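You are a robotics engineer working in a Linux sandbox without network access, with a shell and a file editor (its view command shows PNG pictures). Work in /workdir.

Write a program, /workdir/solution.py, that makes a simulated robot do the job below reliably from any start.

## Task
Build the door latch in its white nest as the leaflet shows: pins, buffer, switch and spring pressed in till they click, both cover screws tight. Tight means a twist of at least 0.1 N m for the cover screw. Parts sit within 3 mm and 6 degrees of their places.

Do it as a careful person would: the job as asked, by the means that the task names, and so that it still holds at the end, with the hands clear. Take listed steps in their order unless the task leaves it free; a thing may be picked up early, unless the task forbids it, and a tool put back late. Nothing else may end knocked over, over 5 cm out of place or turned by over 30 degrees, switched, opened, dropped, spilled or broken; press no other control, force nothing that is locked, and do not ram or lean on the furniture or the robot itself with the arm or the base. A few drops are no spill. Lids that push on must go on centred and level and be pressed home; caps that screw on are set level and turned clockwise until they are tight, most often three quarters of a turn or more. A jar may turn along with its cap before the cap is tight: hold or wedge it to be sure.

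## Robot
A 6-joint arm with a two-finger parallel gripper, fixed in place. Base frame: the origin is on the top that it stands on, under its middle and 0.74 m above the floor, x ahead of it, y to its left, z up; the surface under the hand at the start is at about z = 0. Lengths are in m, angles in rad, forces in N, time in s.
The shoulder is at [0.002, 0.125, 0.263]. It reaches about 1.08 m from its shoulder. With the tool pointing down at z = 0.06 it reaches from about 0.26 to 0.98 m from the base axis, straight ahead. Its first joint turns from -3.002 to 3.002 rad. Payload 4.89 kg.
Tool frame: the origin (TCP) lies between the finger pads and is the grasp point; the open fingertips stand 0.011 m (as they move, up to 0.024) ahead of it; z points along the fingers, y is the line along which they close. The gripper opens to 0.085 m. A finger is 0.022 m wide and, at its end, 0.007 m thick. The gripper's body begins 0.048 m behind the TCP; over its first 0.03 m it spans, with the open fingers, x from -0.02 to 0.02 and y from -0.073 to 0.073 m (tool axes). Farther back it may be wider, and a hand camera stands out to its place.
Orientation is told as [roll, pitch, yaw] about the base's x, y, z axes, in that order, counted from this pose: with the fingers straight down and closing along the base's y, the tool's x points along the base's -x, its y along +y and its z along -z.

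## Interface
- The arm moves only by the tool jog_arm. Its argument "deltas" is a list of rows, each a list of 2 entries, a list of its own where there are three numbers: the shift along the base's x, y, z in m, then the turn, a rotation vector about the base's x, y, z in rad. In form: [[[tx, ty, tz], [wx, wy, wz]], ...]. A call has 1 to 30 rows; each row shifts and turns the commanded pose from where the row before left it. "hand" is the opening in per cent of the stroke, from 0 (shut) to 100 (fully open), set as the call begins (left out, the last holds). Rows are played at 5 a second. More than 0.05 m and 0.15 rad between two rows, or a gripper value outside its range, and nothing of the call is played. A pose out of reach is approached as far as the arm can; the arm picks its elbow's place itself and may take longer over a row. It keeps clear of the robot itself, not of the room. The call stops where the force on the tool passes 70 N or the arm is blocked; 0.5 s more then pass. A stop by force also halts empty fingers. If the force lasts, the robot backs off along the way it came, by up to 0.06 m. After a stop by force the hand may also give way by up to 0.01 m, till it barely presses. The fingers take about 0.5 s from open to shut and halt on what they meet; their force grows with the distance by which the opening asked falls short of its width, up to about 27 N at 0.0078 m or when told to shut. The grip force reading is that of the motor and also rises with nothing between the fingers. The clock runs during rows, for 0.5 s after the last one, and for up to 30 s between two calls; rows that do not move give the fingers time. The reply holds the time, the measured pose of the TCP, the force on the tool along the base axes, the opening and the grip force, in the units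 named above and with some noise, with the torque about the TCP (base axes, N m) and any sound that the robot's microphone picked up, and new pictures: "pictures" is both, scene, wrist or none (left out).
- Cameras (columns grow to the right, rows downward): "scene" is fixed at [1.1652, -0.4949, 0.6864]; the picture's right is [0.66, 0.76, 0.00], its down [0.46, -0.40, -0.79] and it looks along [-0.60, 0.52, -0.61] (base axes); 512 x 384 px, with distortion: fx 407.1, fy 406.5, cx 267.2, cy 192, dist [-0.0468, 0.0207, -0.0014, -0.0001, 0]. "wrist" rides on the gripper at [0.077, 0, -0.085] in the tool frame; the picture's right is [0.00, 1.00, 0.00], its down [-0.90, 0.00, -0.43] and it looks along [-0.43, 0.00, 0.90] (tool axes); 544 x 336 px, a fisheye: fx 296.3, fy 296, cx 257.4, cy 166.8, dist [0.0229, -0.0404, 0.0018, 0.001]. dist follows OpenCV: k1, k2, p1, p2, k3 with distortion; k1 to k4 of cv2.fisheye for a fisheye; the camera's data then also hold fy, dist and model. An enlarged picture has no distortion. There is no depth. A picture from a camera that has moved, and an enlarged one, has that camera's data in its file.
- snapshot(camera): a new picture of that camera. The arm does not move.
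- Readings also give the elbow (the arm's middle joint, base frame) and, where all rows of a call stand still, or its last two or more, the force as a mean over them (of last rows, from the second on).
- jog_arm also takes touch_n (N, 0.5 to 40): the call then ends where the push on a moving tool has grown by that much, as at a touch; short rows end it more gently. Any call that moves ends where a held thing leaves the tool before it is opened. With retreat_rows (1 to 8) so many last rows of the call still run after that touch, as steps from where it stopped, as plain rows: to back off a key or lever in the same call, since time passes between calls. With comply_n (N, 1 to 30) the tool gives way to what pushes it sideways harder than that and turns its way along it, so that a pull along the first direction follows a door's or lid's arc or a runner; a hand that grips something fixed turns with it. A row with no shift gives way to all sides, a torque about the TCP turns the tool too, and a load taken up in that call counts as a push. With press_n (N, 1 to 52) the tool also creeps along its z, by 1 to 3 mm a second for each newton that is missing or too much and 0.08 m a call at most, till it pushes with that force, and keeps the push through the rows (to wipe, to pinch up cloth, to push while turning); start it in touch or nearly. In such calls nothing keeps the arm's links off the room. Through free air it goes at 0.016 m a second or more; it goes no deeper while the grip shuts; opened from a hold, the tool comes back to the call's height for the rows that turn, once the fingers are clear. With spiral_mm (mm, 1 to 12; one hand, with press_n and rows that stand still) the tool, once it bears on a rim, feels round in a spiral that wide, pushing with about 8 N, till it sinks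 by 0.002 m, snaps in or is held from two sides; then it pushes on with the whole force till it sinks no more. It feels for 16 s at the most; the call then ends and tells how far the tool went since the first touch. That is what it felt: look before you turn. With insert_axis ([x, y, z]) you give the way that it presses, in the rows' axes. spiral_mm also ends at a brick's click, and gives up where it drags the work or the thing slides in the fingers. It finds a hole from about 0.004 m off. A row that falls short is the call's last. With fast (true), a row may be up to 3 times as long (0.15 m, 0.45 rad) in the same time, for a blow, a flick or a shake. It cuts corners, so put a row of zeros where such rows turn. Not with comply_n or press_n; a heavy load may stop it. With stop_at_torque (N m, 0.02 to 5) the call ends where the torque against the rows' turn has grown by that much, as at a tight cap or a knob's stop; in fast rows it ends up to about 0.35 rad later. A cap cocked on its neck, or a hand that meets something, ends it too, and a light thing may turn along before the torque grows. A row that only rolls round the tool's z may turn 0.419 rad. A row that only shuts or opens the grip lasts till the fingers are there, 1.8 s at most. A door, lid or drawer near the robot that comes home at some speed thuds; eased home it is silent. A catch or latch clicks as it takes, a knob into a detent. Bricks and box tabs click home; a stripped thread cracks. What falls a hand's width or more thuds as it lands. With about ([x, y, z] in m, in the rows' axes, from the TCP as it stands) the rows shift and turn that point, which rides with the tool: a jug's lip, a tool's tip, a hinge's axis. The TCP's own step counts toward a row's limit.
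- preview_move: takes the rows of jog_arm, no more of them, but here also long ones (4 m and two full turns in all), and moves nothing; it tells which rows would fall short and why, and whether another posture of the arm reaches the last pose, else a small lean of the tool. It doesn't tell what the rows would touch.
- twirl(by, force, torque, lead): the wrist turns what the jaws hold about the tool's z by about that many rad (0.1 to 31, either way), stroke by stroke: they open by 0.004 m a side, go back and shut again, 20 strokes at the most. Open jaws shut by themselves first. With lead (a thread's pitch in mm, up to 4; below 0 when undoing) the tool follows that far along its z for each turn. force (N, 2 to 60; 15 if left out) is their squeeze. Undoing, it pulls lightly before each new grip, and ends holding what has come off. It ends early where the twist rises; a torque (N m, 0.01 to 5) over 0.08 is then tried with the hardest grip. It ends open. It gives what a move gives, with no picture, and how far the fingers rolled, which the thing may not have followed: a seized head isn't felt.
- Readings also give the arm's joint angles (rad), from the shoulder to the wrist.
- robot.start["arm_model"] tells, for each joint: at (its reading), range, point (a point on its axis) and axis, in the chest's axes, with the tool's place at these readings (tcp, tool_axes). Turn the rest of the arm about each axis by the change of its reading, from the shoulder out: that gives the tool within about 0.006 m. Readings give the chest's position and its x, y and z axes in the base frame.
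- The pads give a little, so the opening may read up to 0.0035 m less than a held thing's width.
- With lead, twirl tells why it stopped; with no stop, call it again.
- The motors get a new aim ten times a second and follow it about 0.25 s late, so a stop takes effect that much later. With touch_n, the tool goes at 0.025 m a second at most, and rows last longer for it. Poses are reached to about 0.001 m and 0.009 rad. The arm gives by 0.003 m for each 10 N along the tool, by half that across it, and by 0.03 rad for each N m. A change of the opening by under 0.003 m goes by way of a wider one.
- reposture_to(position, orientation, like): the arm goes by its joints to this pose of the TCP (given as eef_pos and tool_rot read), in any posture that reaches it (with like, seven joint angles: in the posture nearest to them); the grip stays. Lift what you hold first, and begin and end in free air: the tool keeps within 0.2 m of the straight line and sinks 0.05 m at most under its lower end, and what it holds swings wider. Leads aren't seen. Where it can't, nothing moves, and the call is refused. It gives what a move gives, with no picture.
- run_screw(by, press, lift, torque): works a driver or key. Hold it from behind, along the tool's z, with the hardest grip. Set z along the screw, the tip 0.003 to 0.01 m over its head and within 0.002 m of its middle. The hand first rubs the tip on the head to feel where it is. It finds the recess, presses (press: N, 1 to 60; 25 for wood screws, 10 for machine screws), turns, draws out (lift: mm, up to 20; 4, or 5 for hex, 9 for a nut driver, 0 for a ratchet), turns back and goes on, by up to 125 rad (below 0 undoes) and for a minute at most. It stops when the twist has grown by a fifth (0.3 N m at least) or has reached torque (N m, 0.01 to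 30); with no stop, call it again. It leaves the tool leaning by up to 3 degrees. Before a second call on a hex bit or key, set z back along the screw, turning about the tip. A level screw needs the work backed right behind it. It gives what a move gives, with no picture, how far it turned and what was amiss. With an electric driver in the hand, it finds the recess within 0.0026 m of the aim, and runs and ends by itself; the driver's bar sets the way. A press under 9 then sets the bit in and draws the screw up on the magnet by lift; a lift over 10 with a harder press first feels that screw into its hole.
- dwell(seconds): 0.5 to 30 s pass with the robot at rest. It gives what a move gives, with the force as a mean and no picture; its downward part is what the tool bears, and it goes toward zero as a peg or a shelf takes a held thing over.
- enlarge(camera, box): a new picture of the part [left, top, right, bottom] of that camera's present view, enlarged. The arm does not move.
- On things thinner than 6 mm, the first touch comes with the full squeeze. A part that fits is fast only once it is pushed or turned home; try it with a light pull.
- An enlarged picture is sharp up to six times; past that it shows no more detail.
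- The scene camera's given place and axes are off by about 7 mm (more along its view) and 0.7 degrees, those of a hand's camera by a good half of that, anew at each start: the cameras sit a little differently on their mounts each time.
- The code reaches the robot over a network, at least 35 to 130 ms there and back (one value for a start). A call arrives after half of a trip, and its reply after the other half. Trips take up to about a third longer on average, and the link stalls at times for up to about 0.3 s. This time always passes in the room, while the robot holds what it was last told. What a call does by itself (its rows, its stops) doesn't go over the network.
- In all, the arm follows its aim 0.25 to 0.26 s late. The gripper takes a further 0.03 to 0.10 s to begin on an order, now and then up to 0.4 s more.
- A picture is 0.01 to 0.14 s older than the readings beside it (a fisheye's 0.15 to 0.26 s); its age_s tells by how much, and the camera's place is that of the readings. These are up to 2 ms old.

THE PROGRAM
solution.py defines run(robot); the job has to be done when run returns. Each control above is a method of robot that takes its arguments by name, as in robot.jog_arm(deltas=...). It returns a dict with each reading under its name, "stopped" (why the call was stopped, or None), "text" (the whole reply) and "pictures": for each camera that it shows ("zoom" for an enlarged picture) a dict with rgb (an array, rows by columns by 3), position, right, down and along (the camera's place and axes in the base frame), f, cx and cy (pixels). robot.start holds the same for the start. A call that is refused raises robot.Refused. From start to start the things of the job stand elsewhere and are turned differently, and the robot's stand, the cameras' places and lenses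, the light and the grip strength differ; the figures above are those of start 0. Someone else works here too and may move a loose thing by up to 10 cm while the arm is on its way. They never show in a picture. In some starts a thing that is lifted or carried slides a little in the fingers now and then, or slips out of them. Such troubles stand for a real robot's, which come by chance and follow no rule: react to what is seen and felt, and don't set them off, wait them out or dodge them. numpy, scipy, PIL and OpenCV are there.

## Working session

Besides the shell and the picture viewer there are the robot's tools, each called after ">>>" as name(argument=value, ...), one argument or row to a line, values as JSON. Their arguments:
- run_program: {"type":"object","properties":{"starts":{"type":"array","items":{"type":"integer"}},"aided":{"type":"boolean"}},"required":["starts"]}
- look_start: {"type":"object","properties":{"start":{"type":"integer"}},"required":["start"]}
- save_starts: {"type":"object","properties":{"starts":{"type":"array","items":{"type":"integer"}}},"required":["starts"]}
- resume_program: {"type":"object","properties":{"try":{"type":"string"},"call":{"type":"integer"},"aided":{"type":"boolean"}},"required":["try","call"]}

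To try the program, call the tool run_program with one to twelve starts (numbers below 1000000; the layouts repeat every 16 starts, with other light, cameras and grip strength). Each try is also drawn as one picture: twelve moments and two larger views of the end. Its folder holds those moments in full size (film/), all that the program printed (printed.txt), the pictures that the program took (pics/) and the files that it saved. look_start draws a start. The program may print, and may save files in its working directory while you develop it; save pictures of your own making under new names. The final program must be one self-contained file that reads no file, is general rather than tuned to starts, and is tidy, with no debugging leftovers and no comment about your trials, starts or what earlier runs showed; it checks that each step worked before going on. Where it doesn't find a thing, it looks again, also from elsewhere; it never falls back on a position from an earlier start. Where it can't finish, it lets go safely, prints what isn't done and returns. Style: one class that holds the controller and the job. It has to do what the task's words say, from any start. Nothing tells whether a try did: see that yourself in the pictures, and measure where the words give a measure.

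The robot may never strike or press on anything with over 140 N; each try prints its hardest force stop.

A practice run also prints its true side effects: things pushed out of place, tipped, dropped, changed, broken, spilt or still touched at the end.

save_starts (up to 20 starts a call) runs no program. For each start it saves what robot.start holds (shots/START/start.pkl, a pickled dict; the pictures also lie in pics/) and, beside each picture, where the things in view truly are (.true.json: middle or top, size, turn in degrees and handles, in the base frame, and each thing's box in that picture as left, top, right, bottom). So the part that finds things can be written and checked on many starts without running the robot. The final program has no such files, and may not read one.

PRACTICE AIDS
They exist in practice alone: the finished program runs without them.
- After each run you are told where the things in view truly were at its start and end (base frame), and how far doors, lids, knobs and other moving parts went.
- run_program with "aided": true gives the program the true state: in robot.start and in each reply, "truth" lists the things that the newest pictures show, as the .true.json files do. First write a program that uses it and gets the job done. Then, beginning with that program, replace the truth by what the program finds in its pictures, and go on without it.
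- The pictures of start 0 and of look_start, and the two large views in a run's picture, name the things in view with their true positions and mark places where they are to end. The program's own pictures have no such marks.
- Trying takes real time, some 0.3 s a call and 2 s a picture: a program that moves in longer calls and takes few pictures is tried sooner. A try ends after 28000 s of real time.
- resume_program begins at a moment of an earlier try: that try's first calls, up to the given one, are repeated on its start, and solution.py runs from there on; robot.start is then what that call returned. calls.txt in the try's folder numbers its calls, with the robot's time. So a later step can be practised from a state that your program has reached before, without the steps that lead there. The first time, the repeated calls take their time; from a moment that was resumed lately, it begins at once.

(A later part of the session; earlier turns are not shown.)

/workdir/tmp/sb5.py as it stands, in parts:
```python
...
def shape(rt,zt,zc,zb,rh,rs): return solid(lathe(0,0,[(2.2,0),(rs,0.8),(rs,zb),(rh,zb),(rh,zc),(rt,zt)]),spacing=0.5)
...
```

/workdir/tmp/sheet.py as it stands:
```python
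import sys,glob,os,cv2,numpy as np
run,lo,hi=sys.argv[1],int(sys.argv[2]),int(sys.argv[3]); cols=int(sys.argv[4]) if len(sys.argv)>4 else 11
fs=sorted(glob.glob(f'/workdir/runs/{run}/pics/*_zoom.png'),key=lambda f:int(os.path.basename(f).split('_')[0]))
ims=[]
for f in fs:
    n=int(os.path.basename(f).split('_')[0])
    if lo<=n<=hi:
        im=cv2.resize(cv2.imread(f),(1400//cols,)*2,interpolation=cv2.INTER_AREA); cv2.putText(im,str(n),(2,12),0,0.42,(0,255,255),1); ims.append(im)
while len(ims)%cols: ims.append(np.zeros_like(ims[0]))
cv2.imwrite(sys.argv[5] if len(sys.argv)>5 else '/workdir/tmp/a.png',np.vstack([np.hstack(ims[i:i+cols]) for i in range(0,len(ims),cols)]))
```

View /workdir/tmp/s155.png

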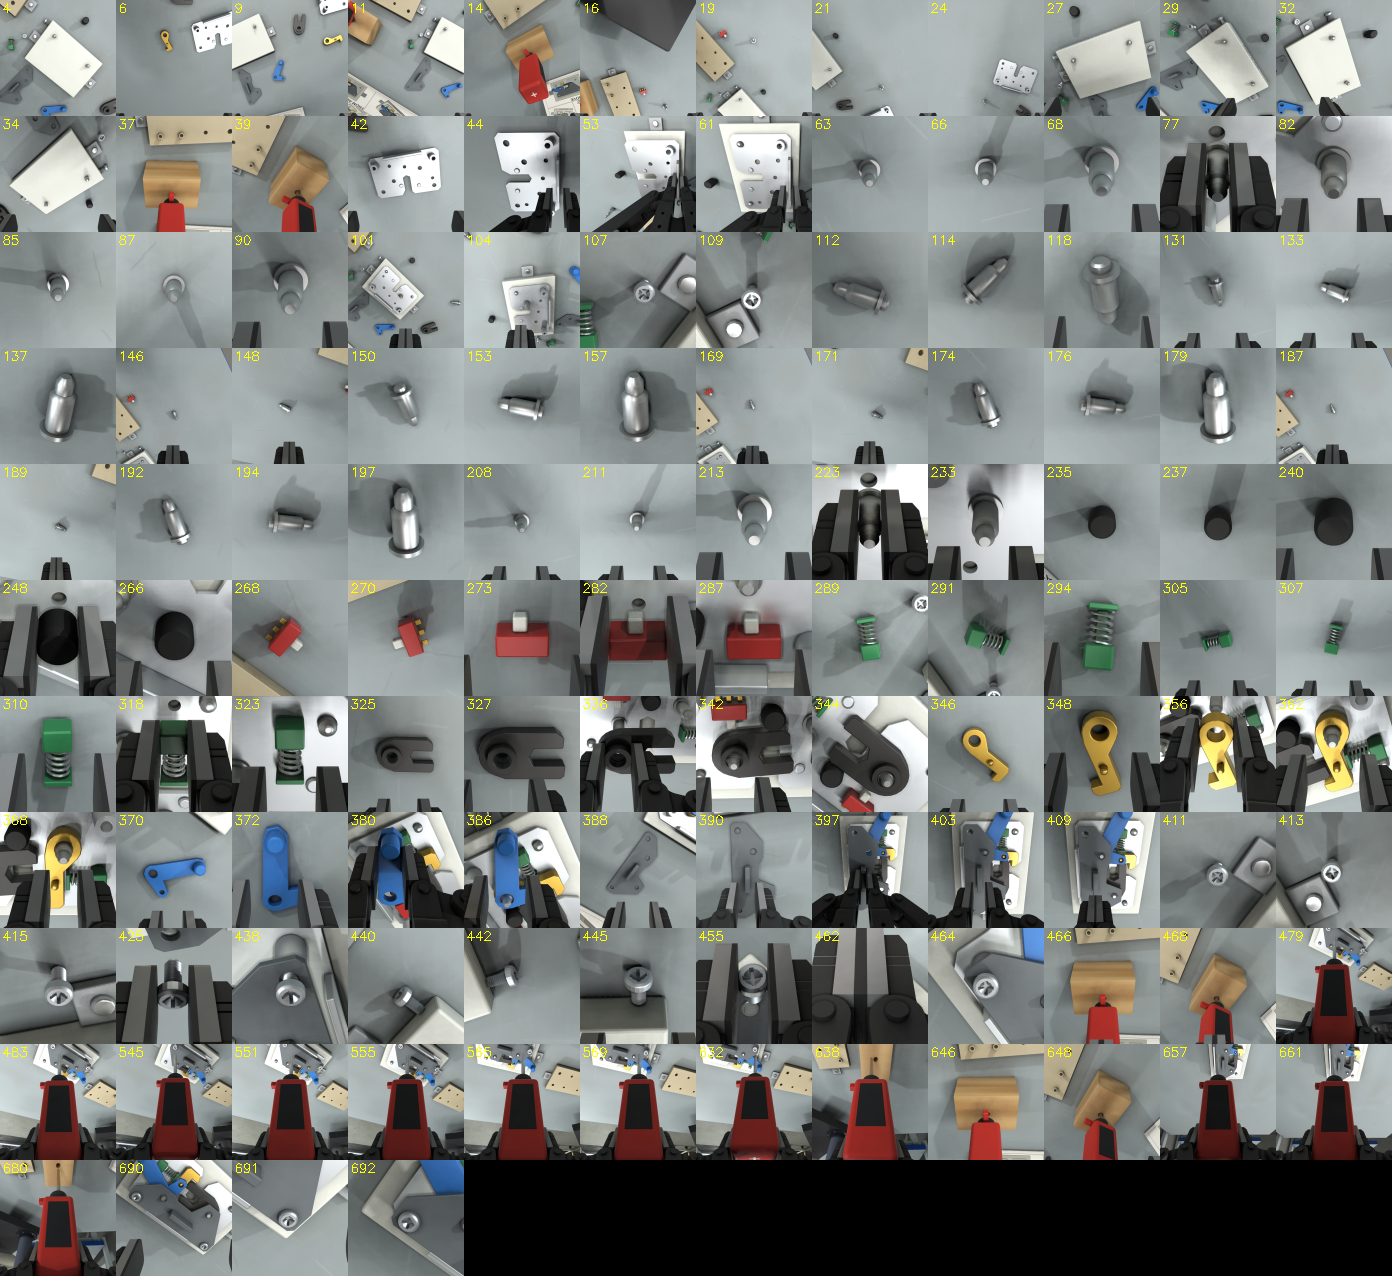

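View /workdir/tmp/s147.png

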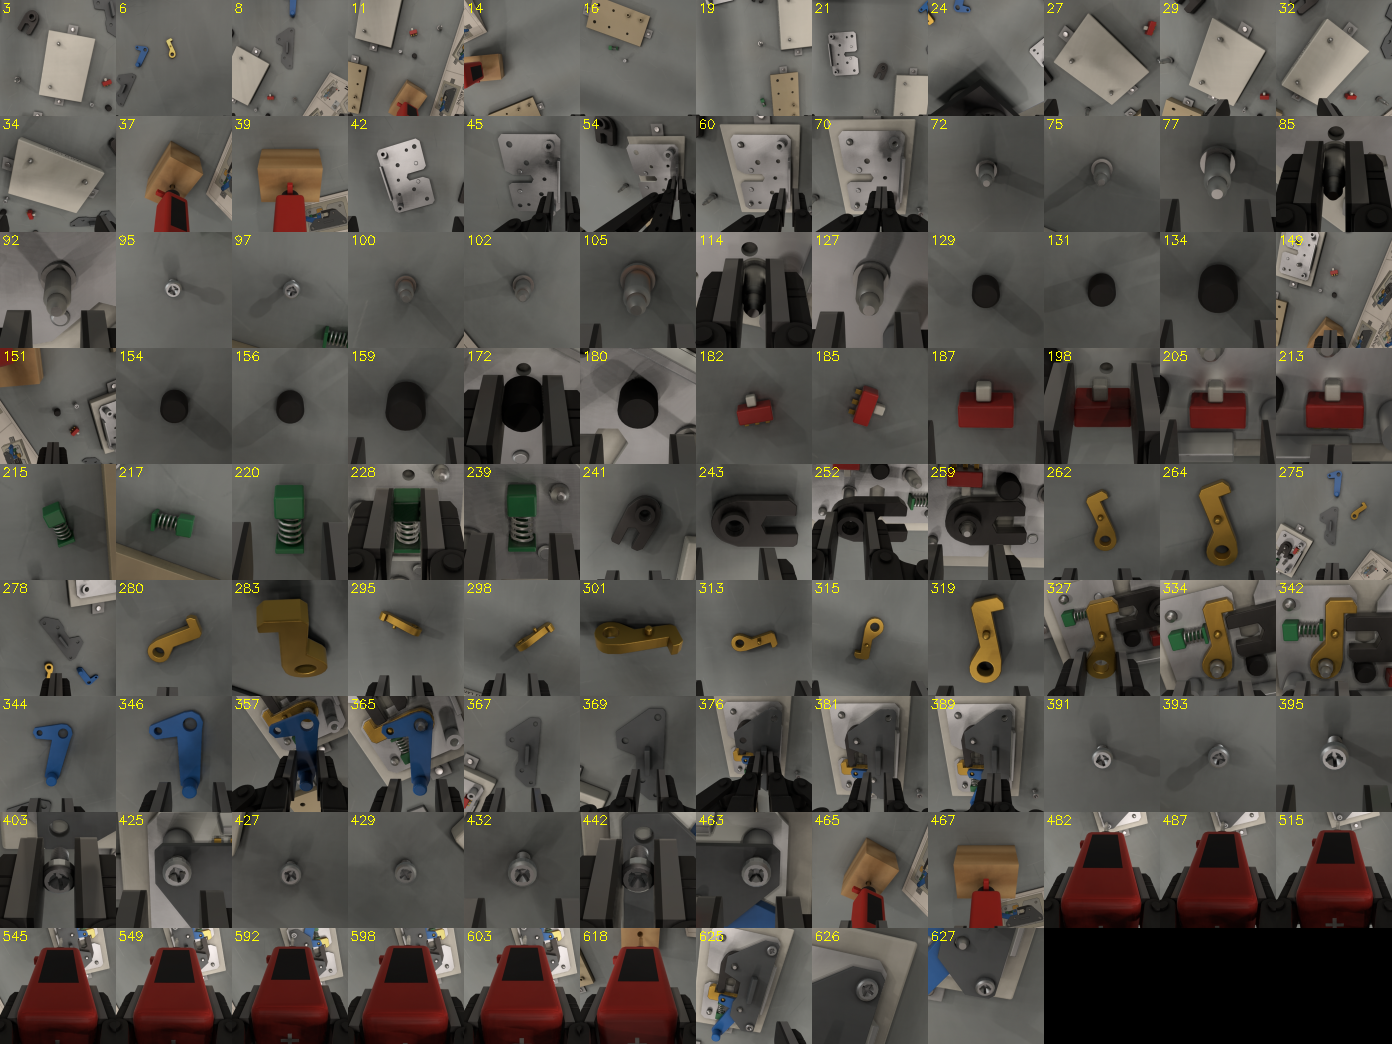

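View /workdir/tmp/s150.png

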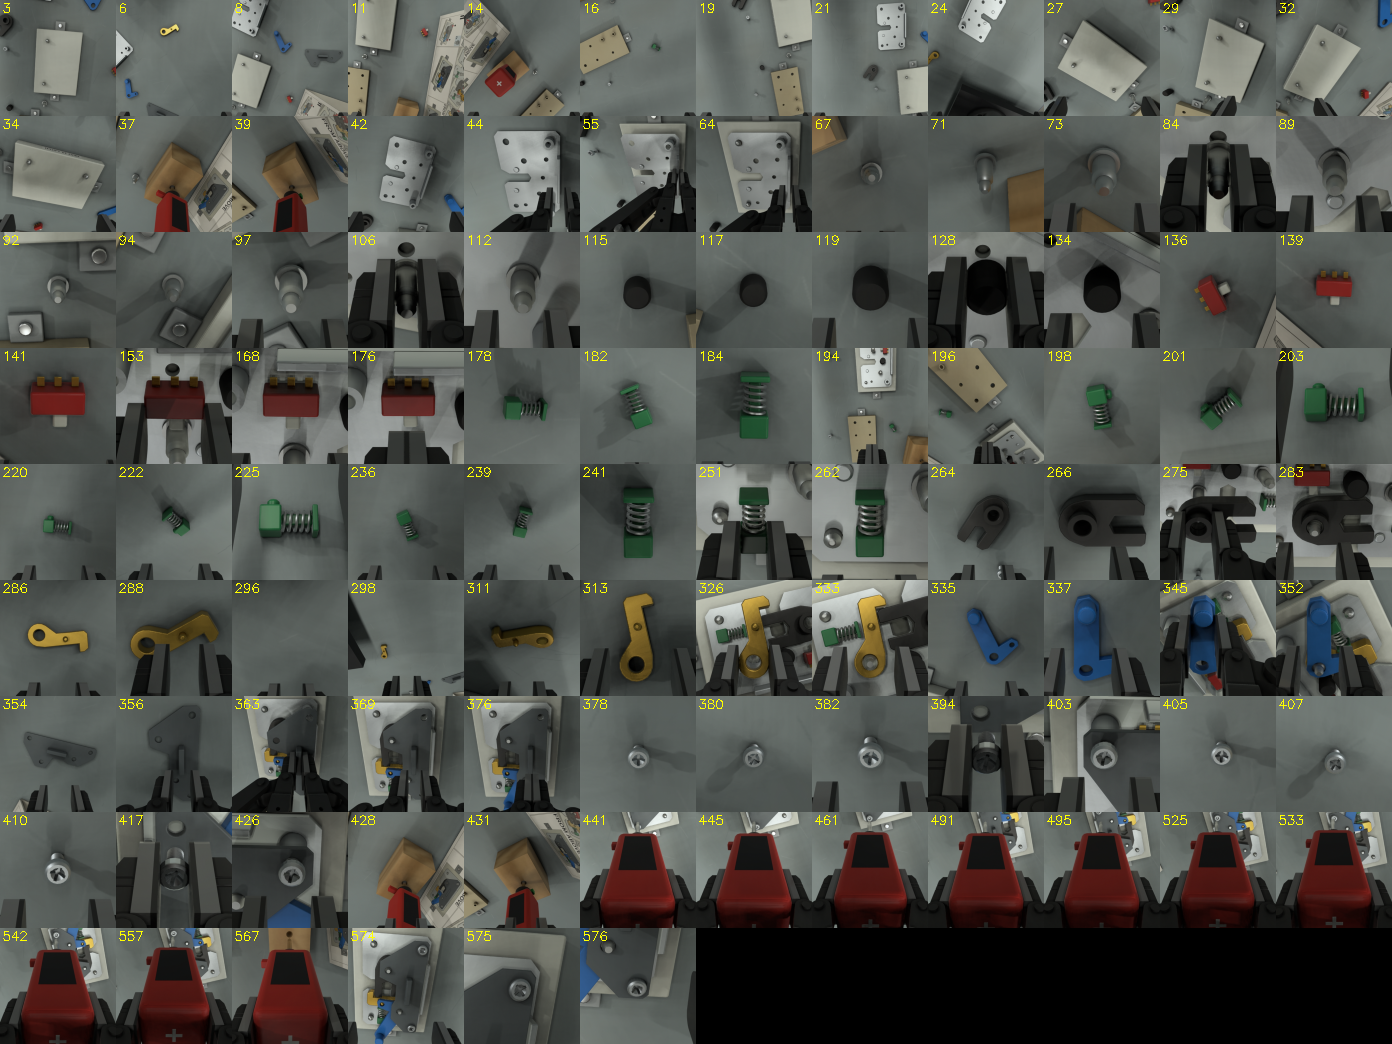

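```bash
cd /workdir && for s in 148 149 151 152 153 154 156 157 158; do python3 tmp/sheet.py 056_start$s 0 800 16 /workdir/tmp/s$s.png; done; python3 - <<'E'
import cv2,numpy as np
for name,g in (('g1',(148,149,151)),('g2',(152,153,154)),('g3',(156,157,158))):
    ims=[]
    for s in g:
        im=cv2.imread(f'/workdir/tmp/s{s}.png'); bar=np.zeros((18,im.shape[1],3),np.uint8); cv2.putText(bar,f'start {s}',(4,14),0,0.5,(255,255,255),1); ims+= [bar,im]
    o=np.vstack(ims); print(o.shape); cv2.imwrite(f'/workdir/tmp/{name}.png',o)
E
```

```text
(1620, 1392, 3)
(1620, 1392, 3)
(1794, 1392, 3)
```

View /workdir/tmp/g1.png

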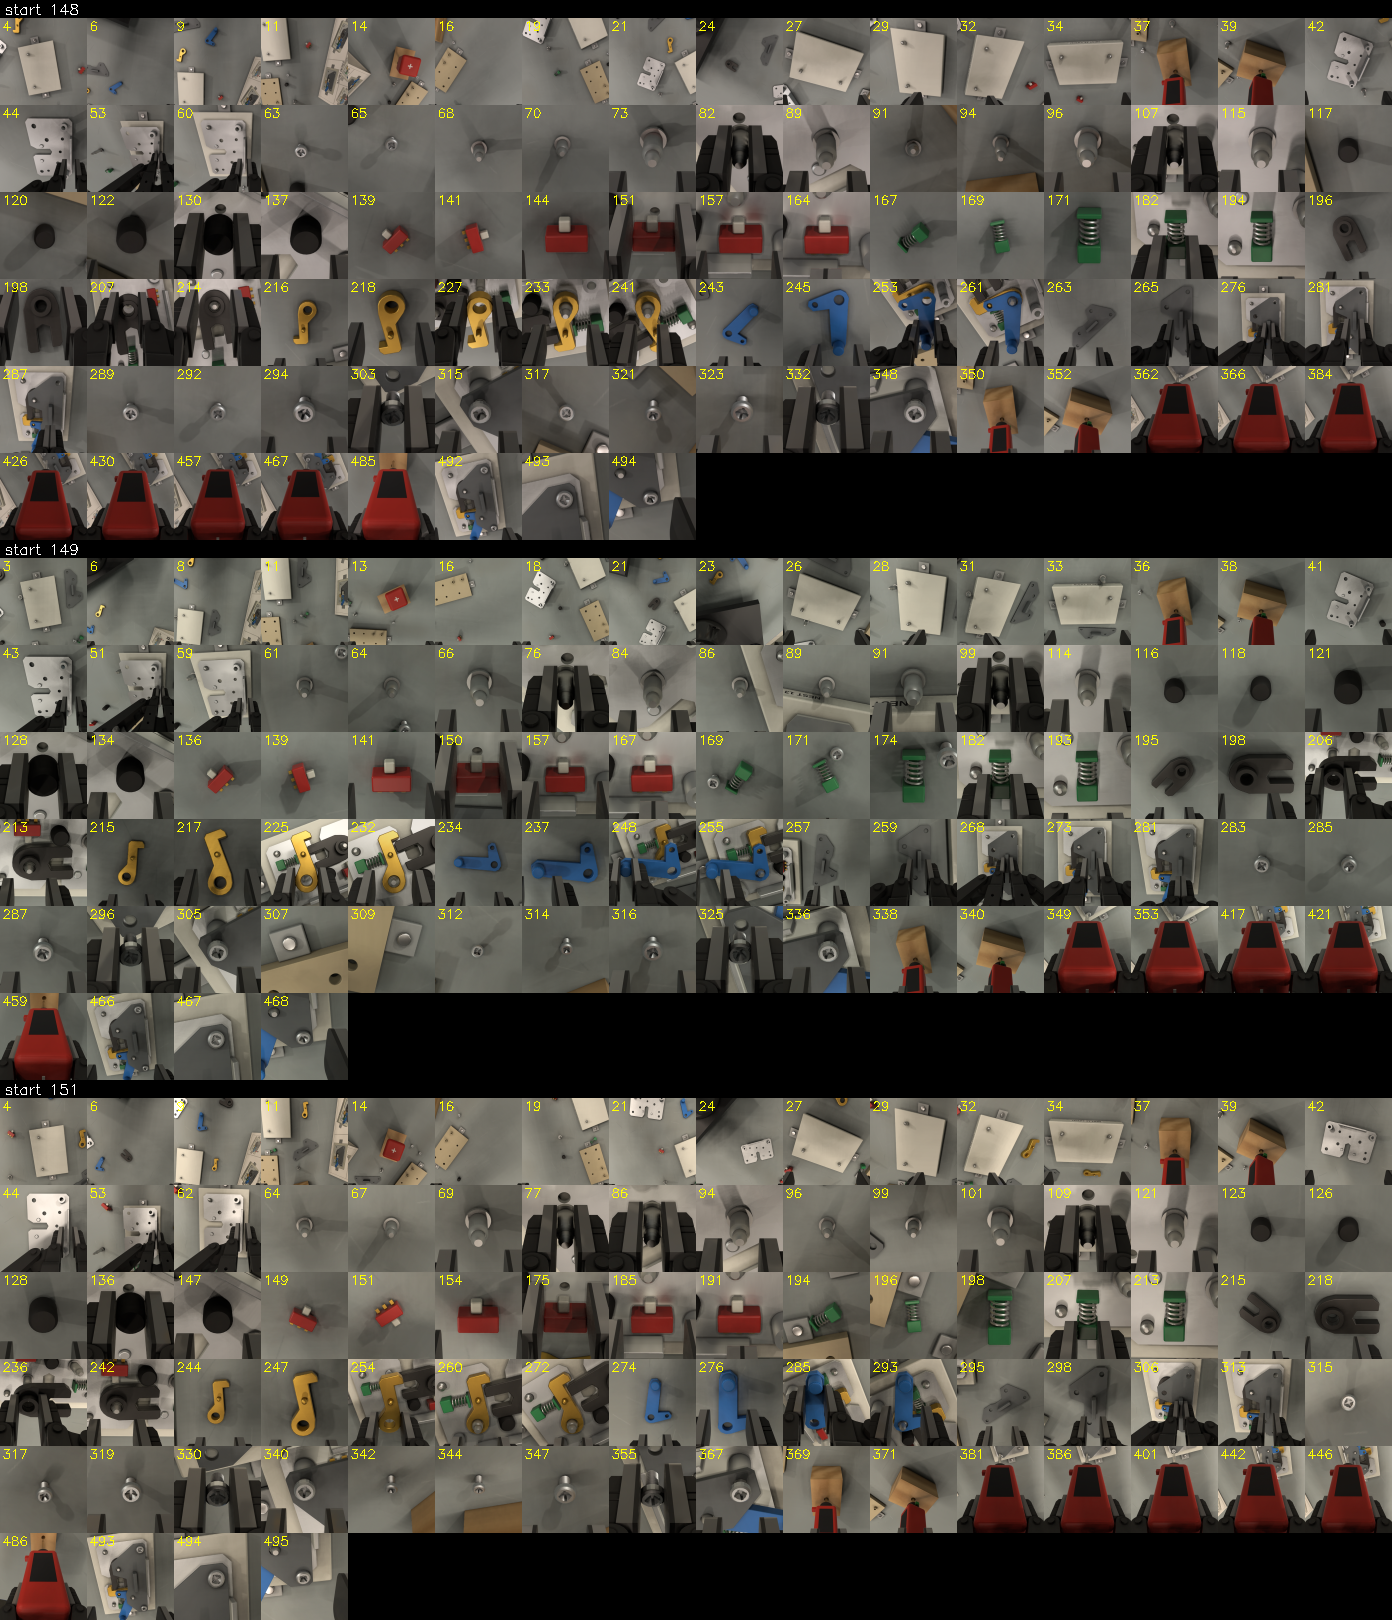

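View /workdir/tmp/g2.png

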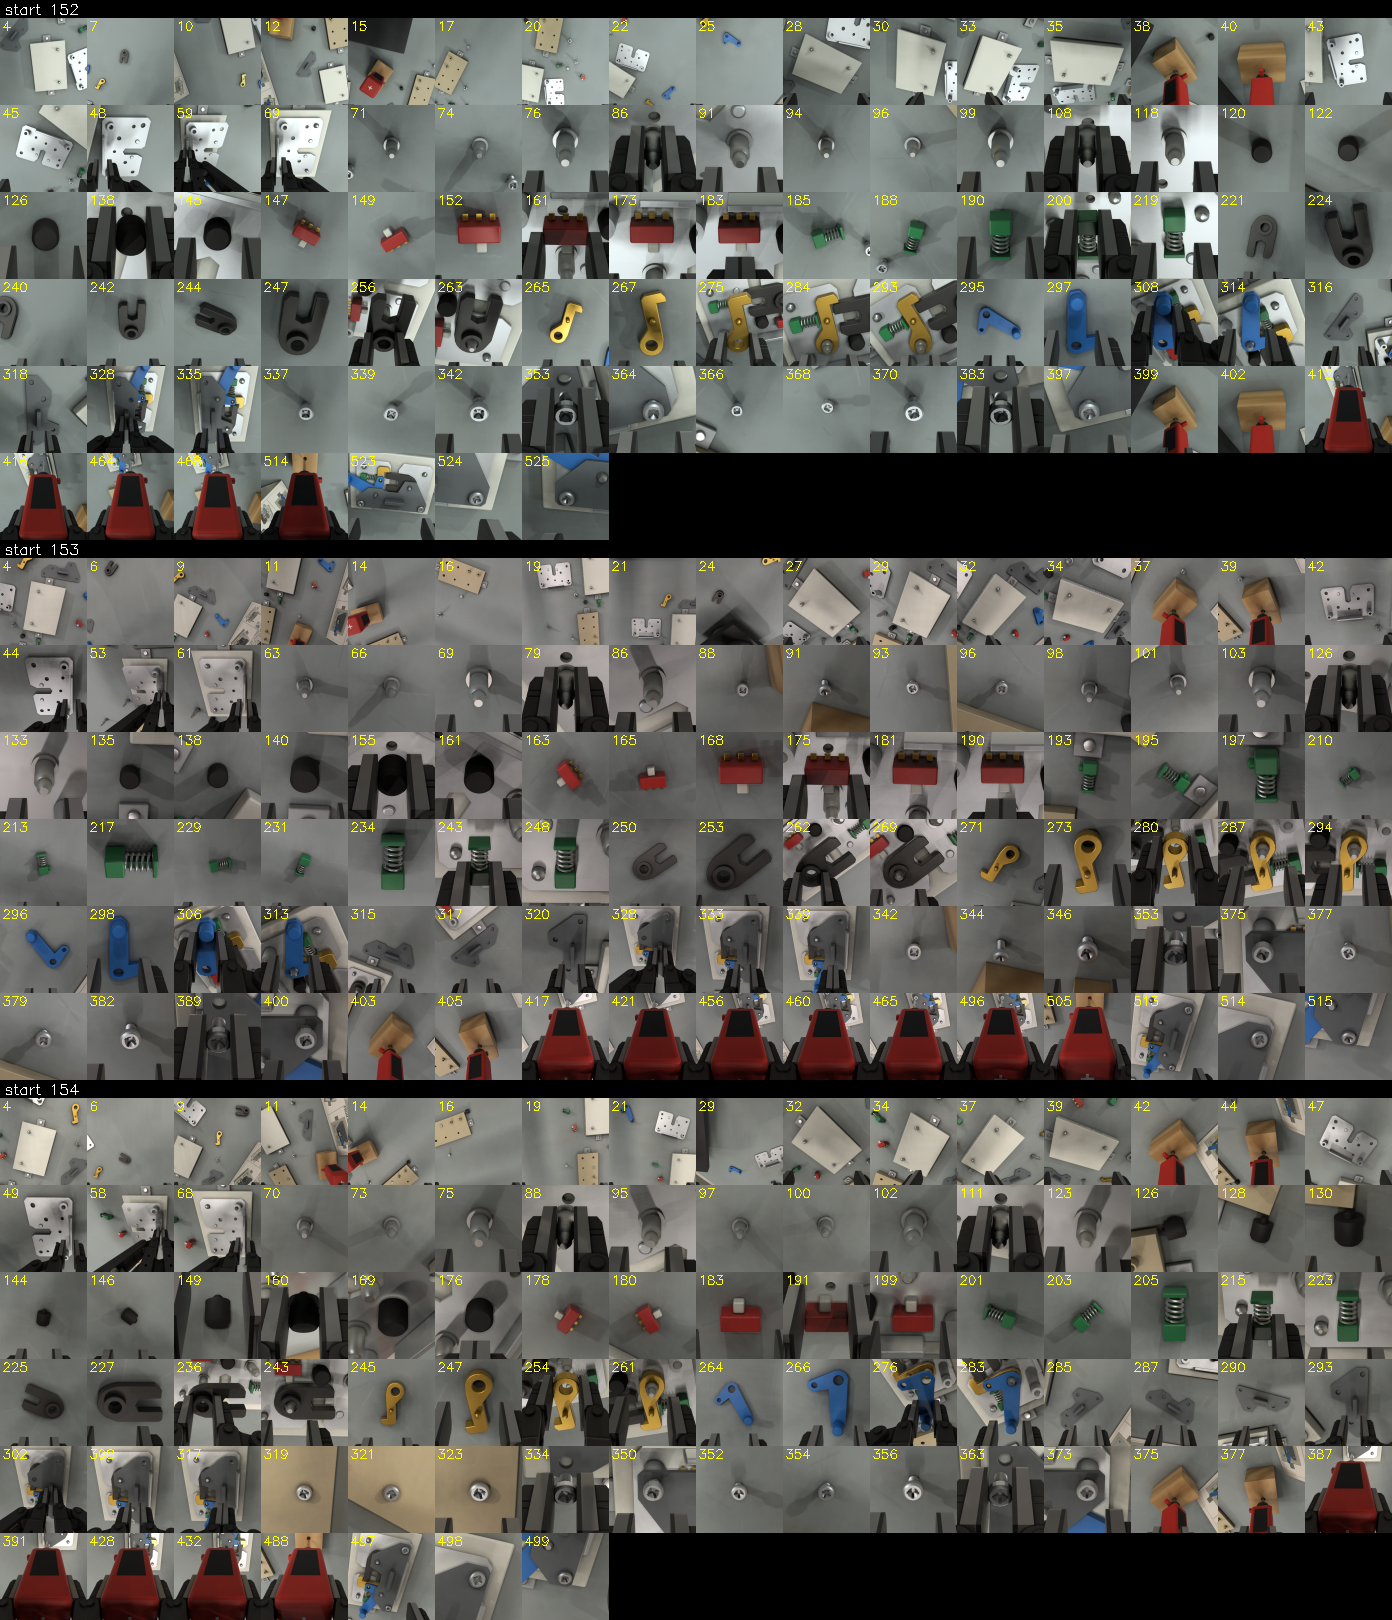

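View /workdir/tmp/g3.png

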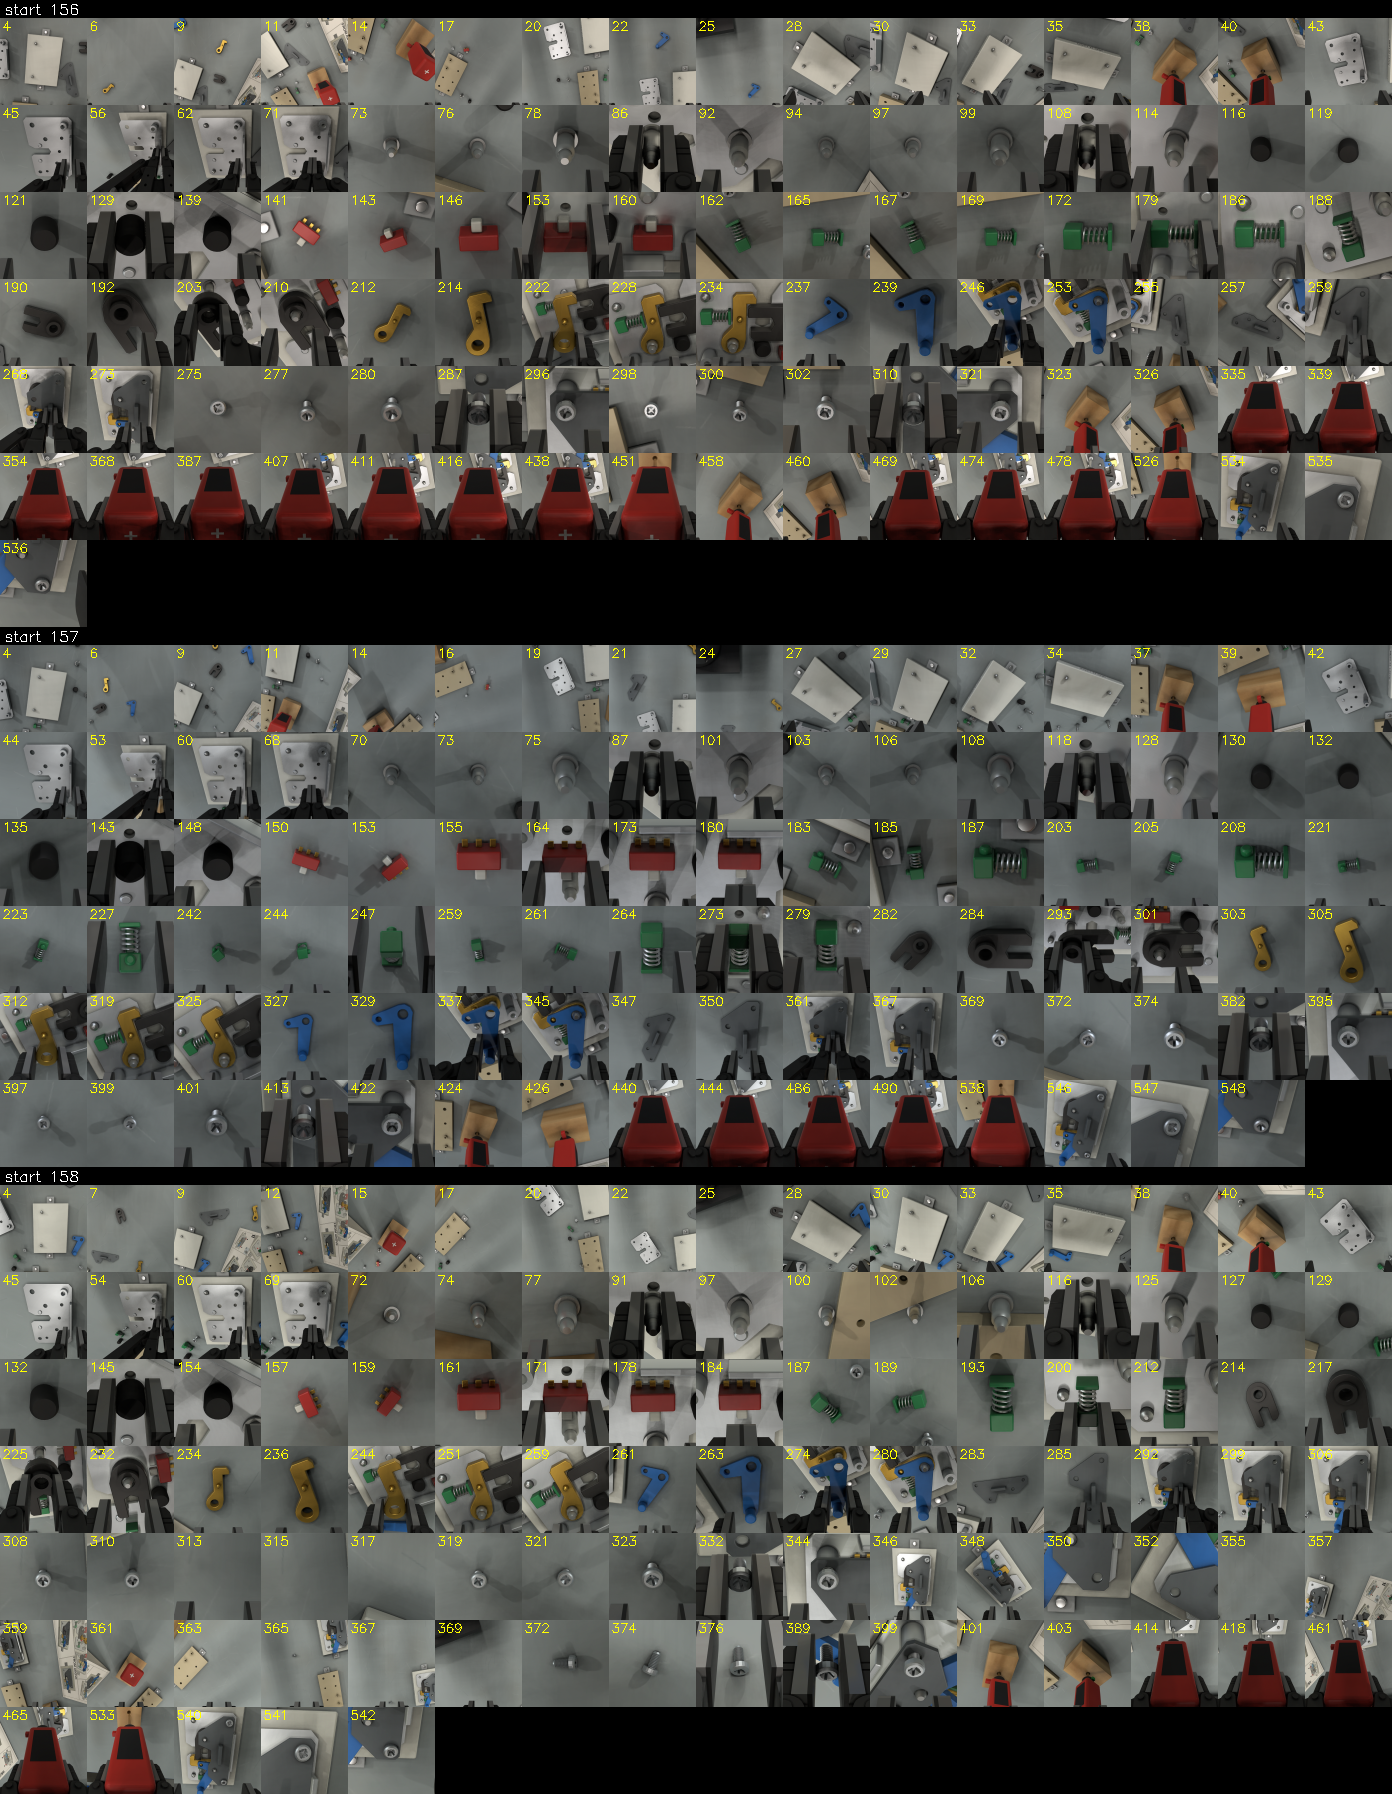

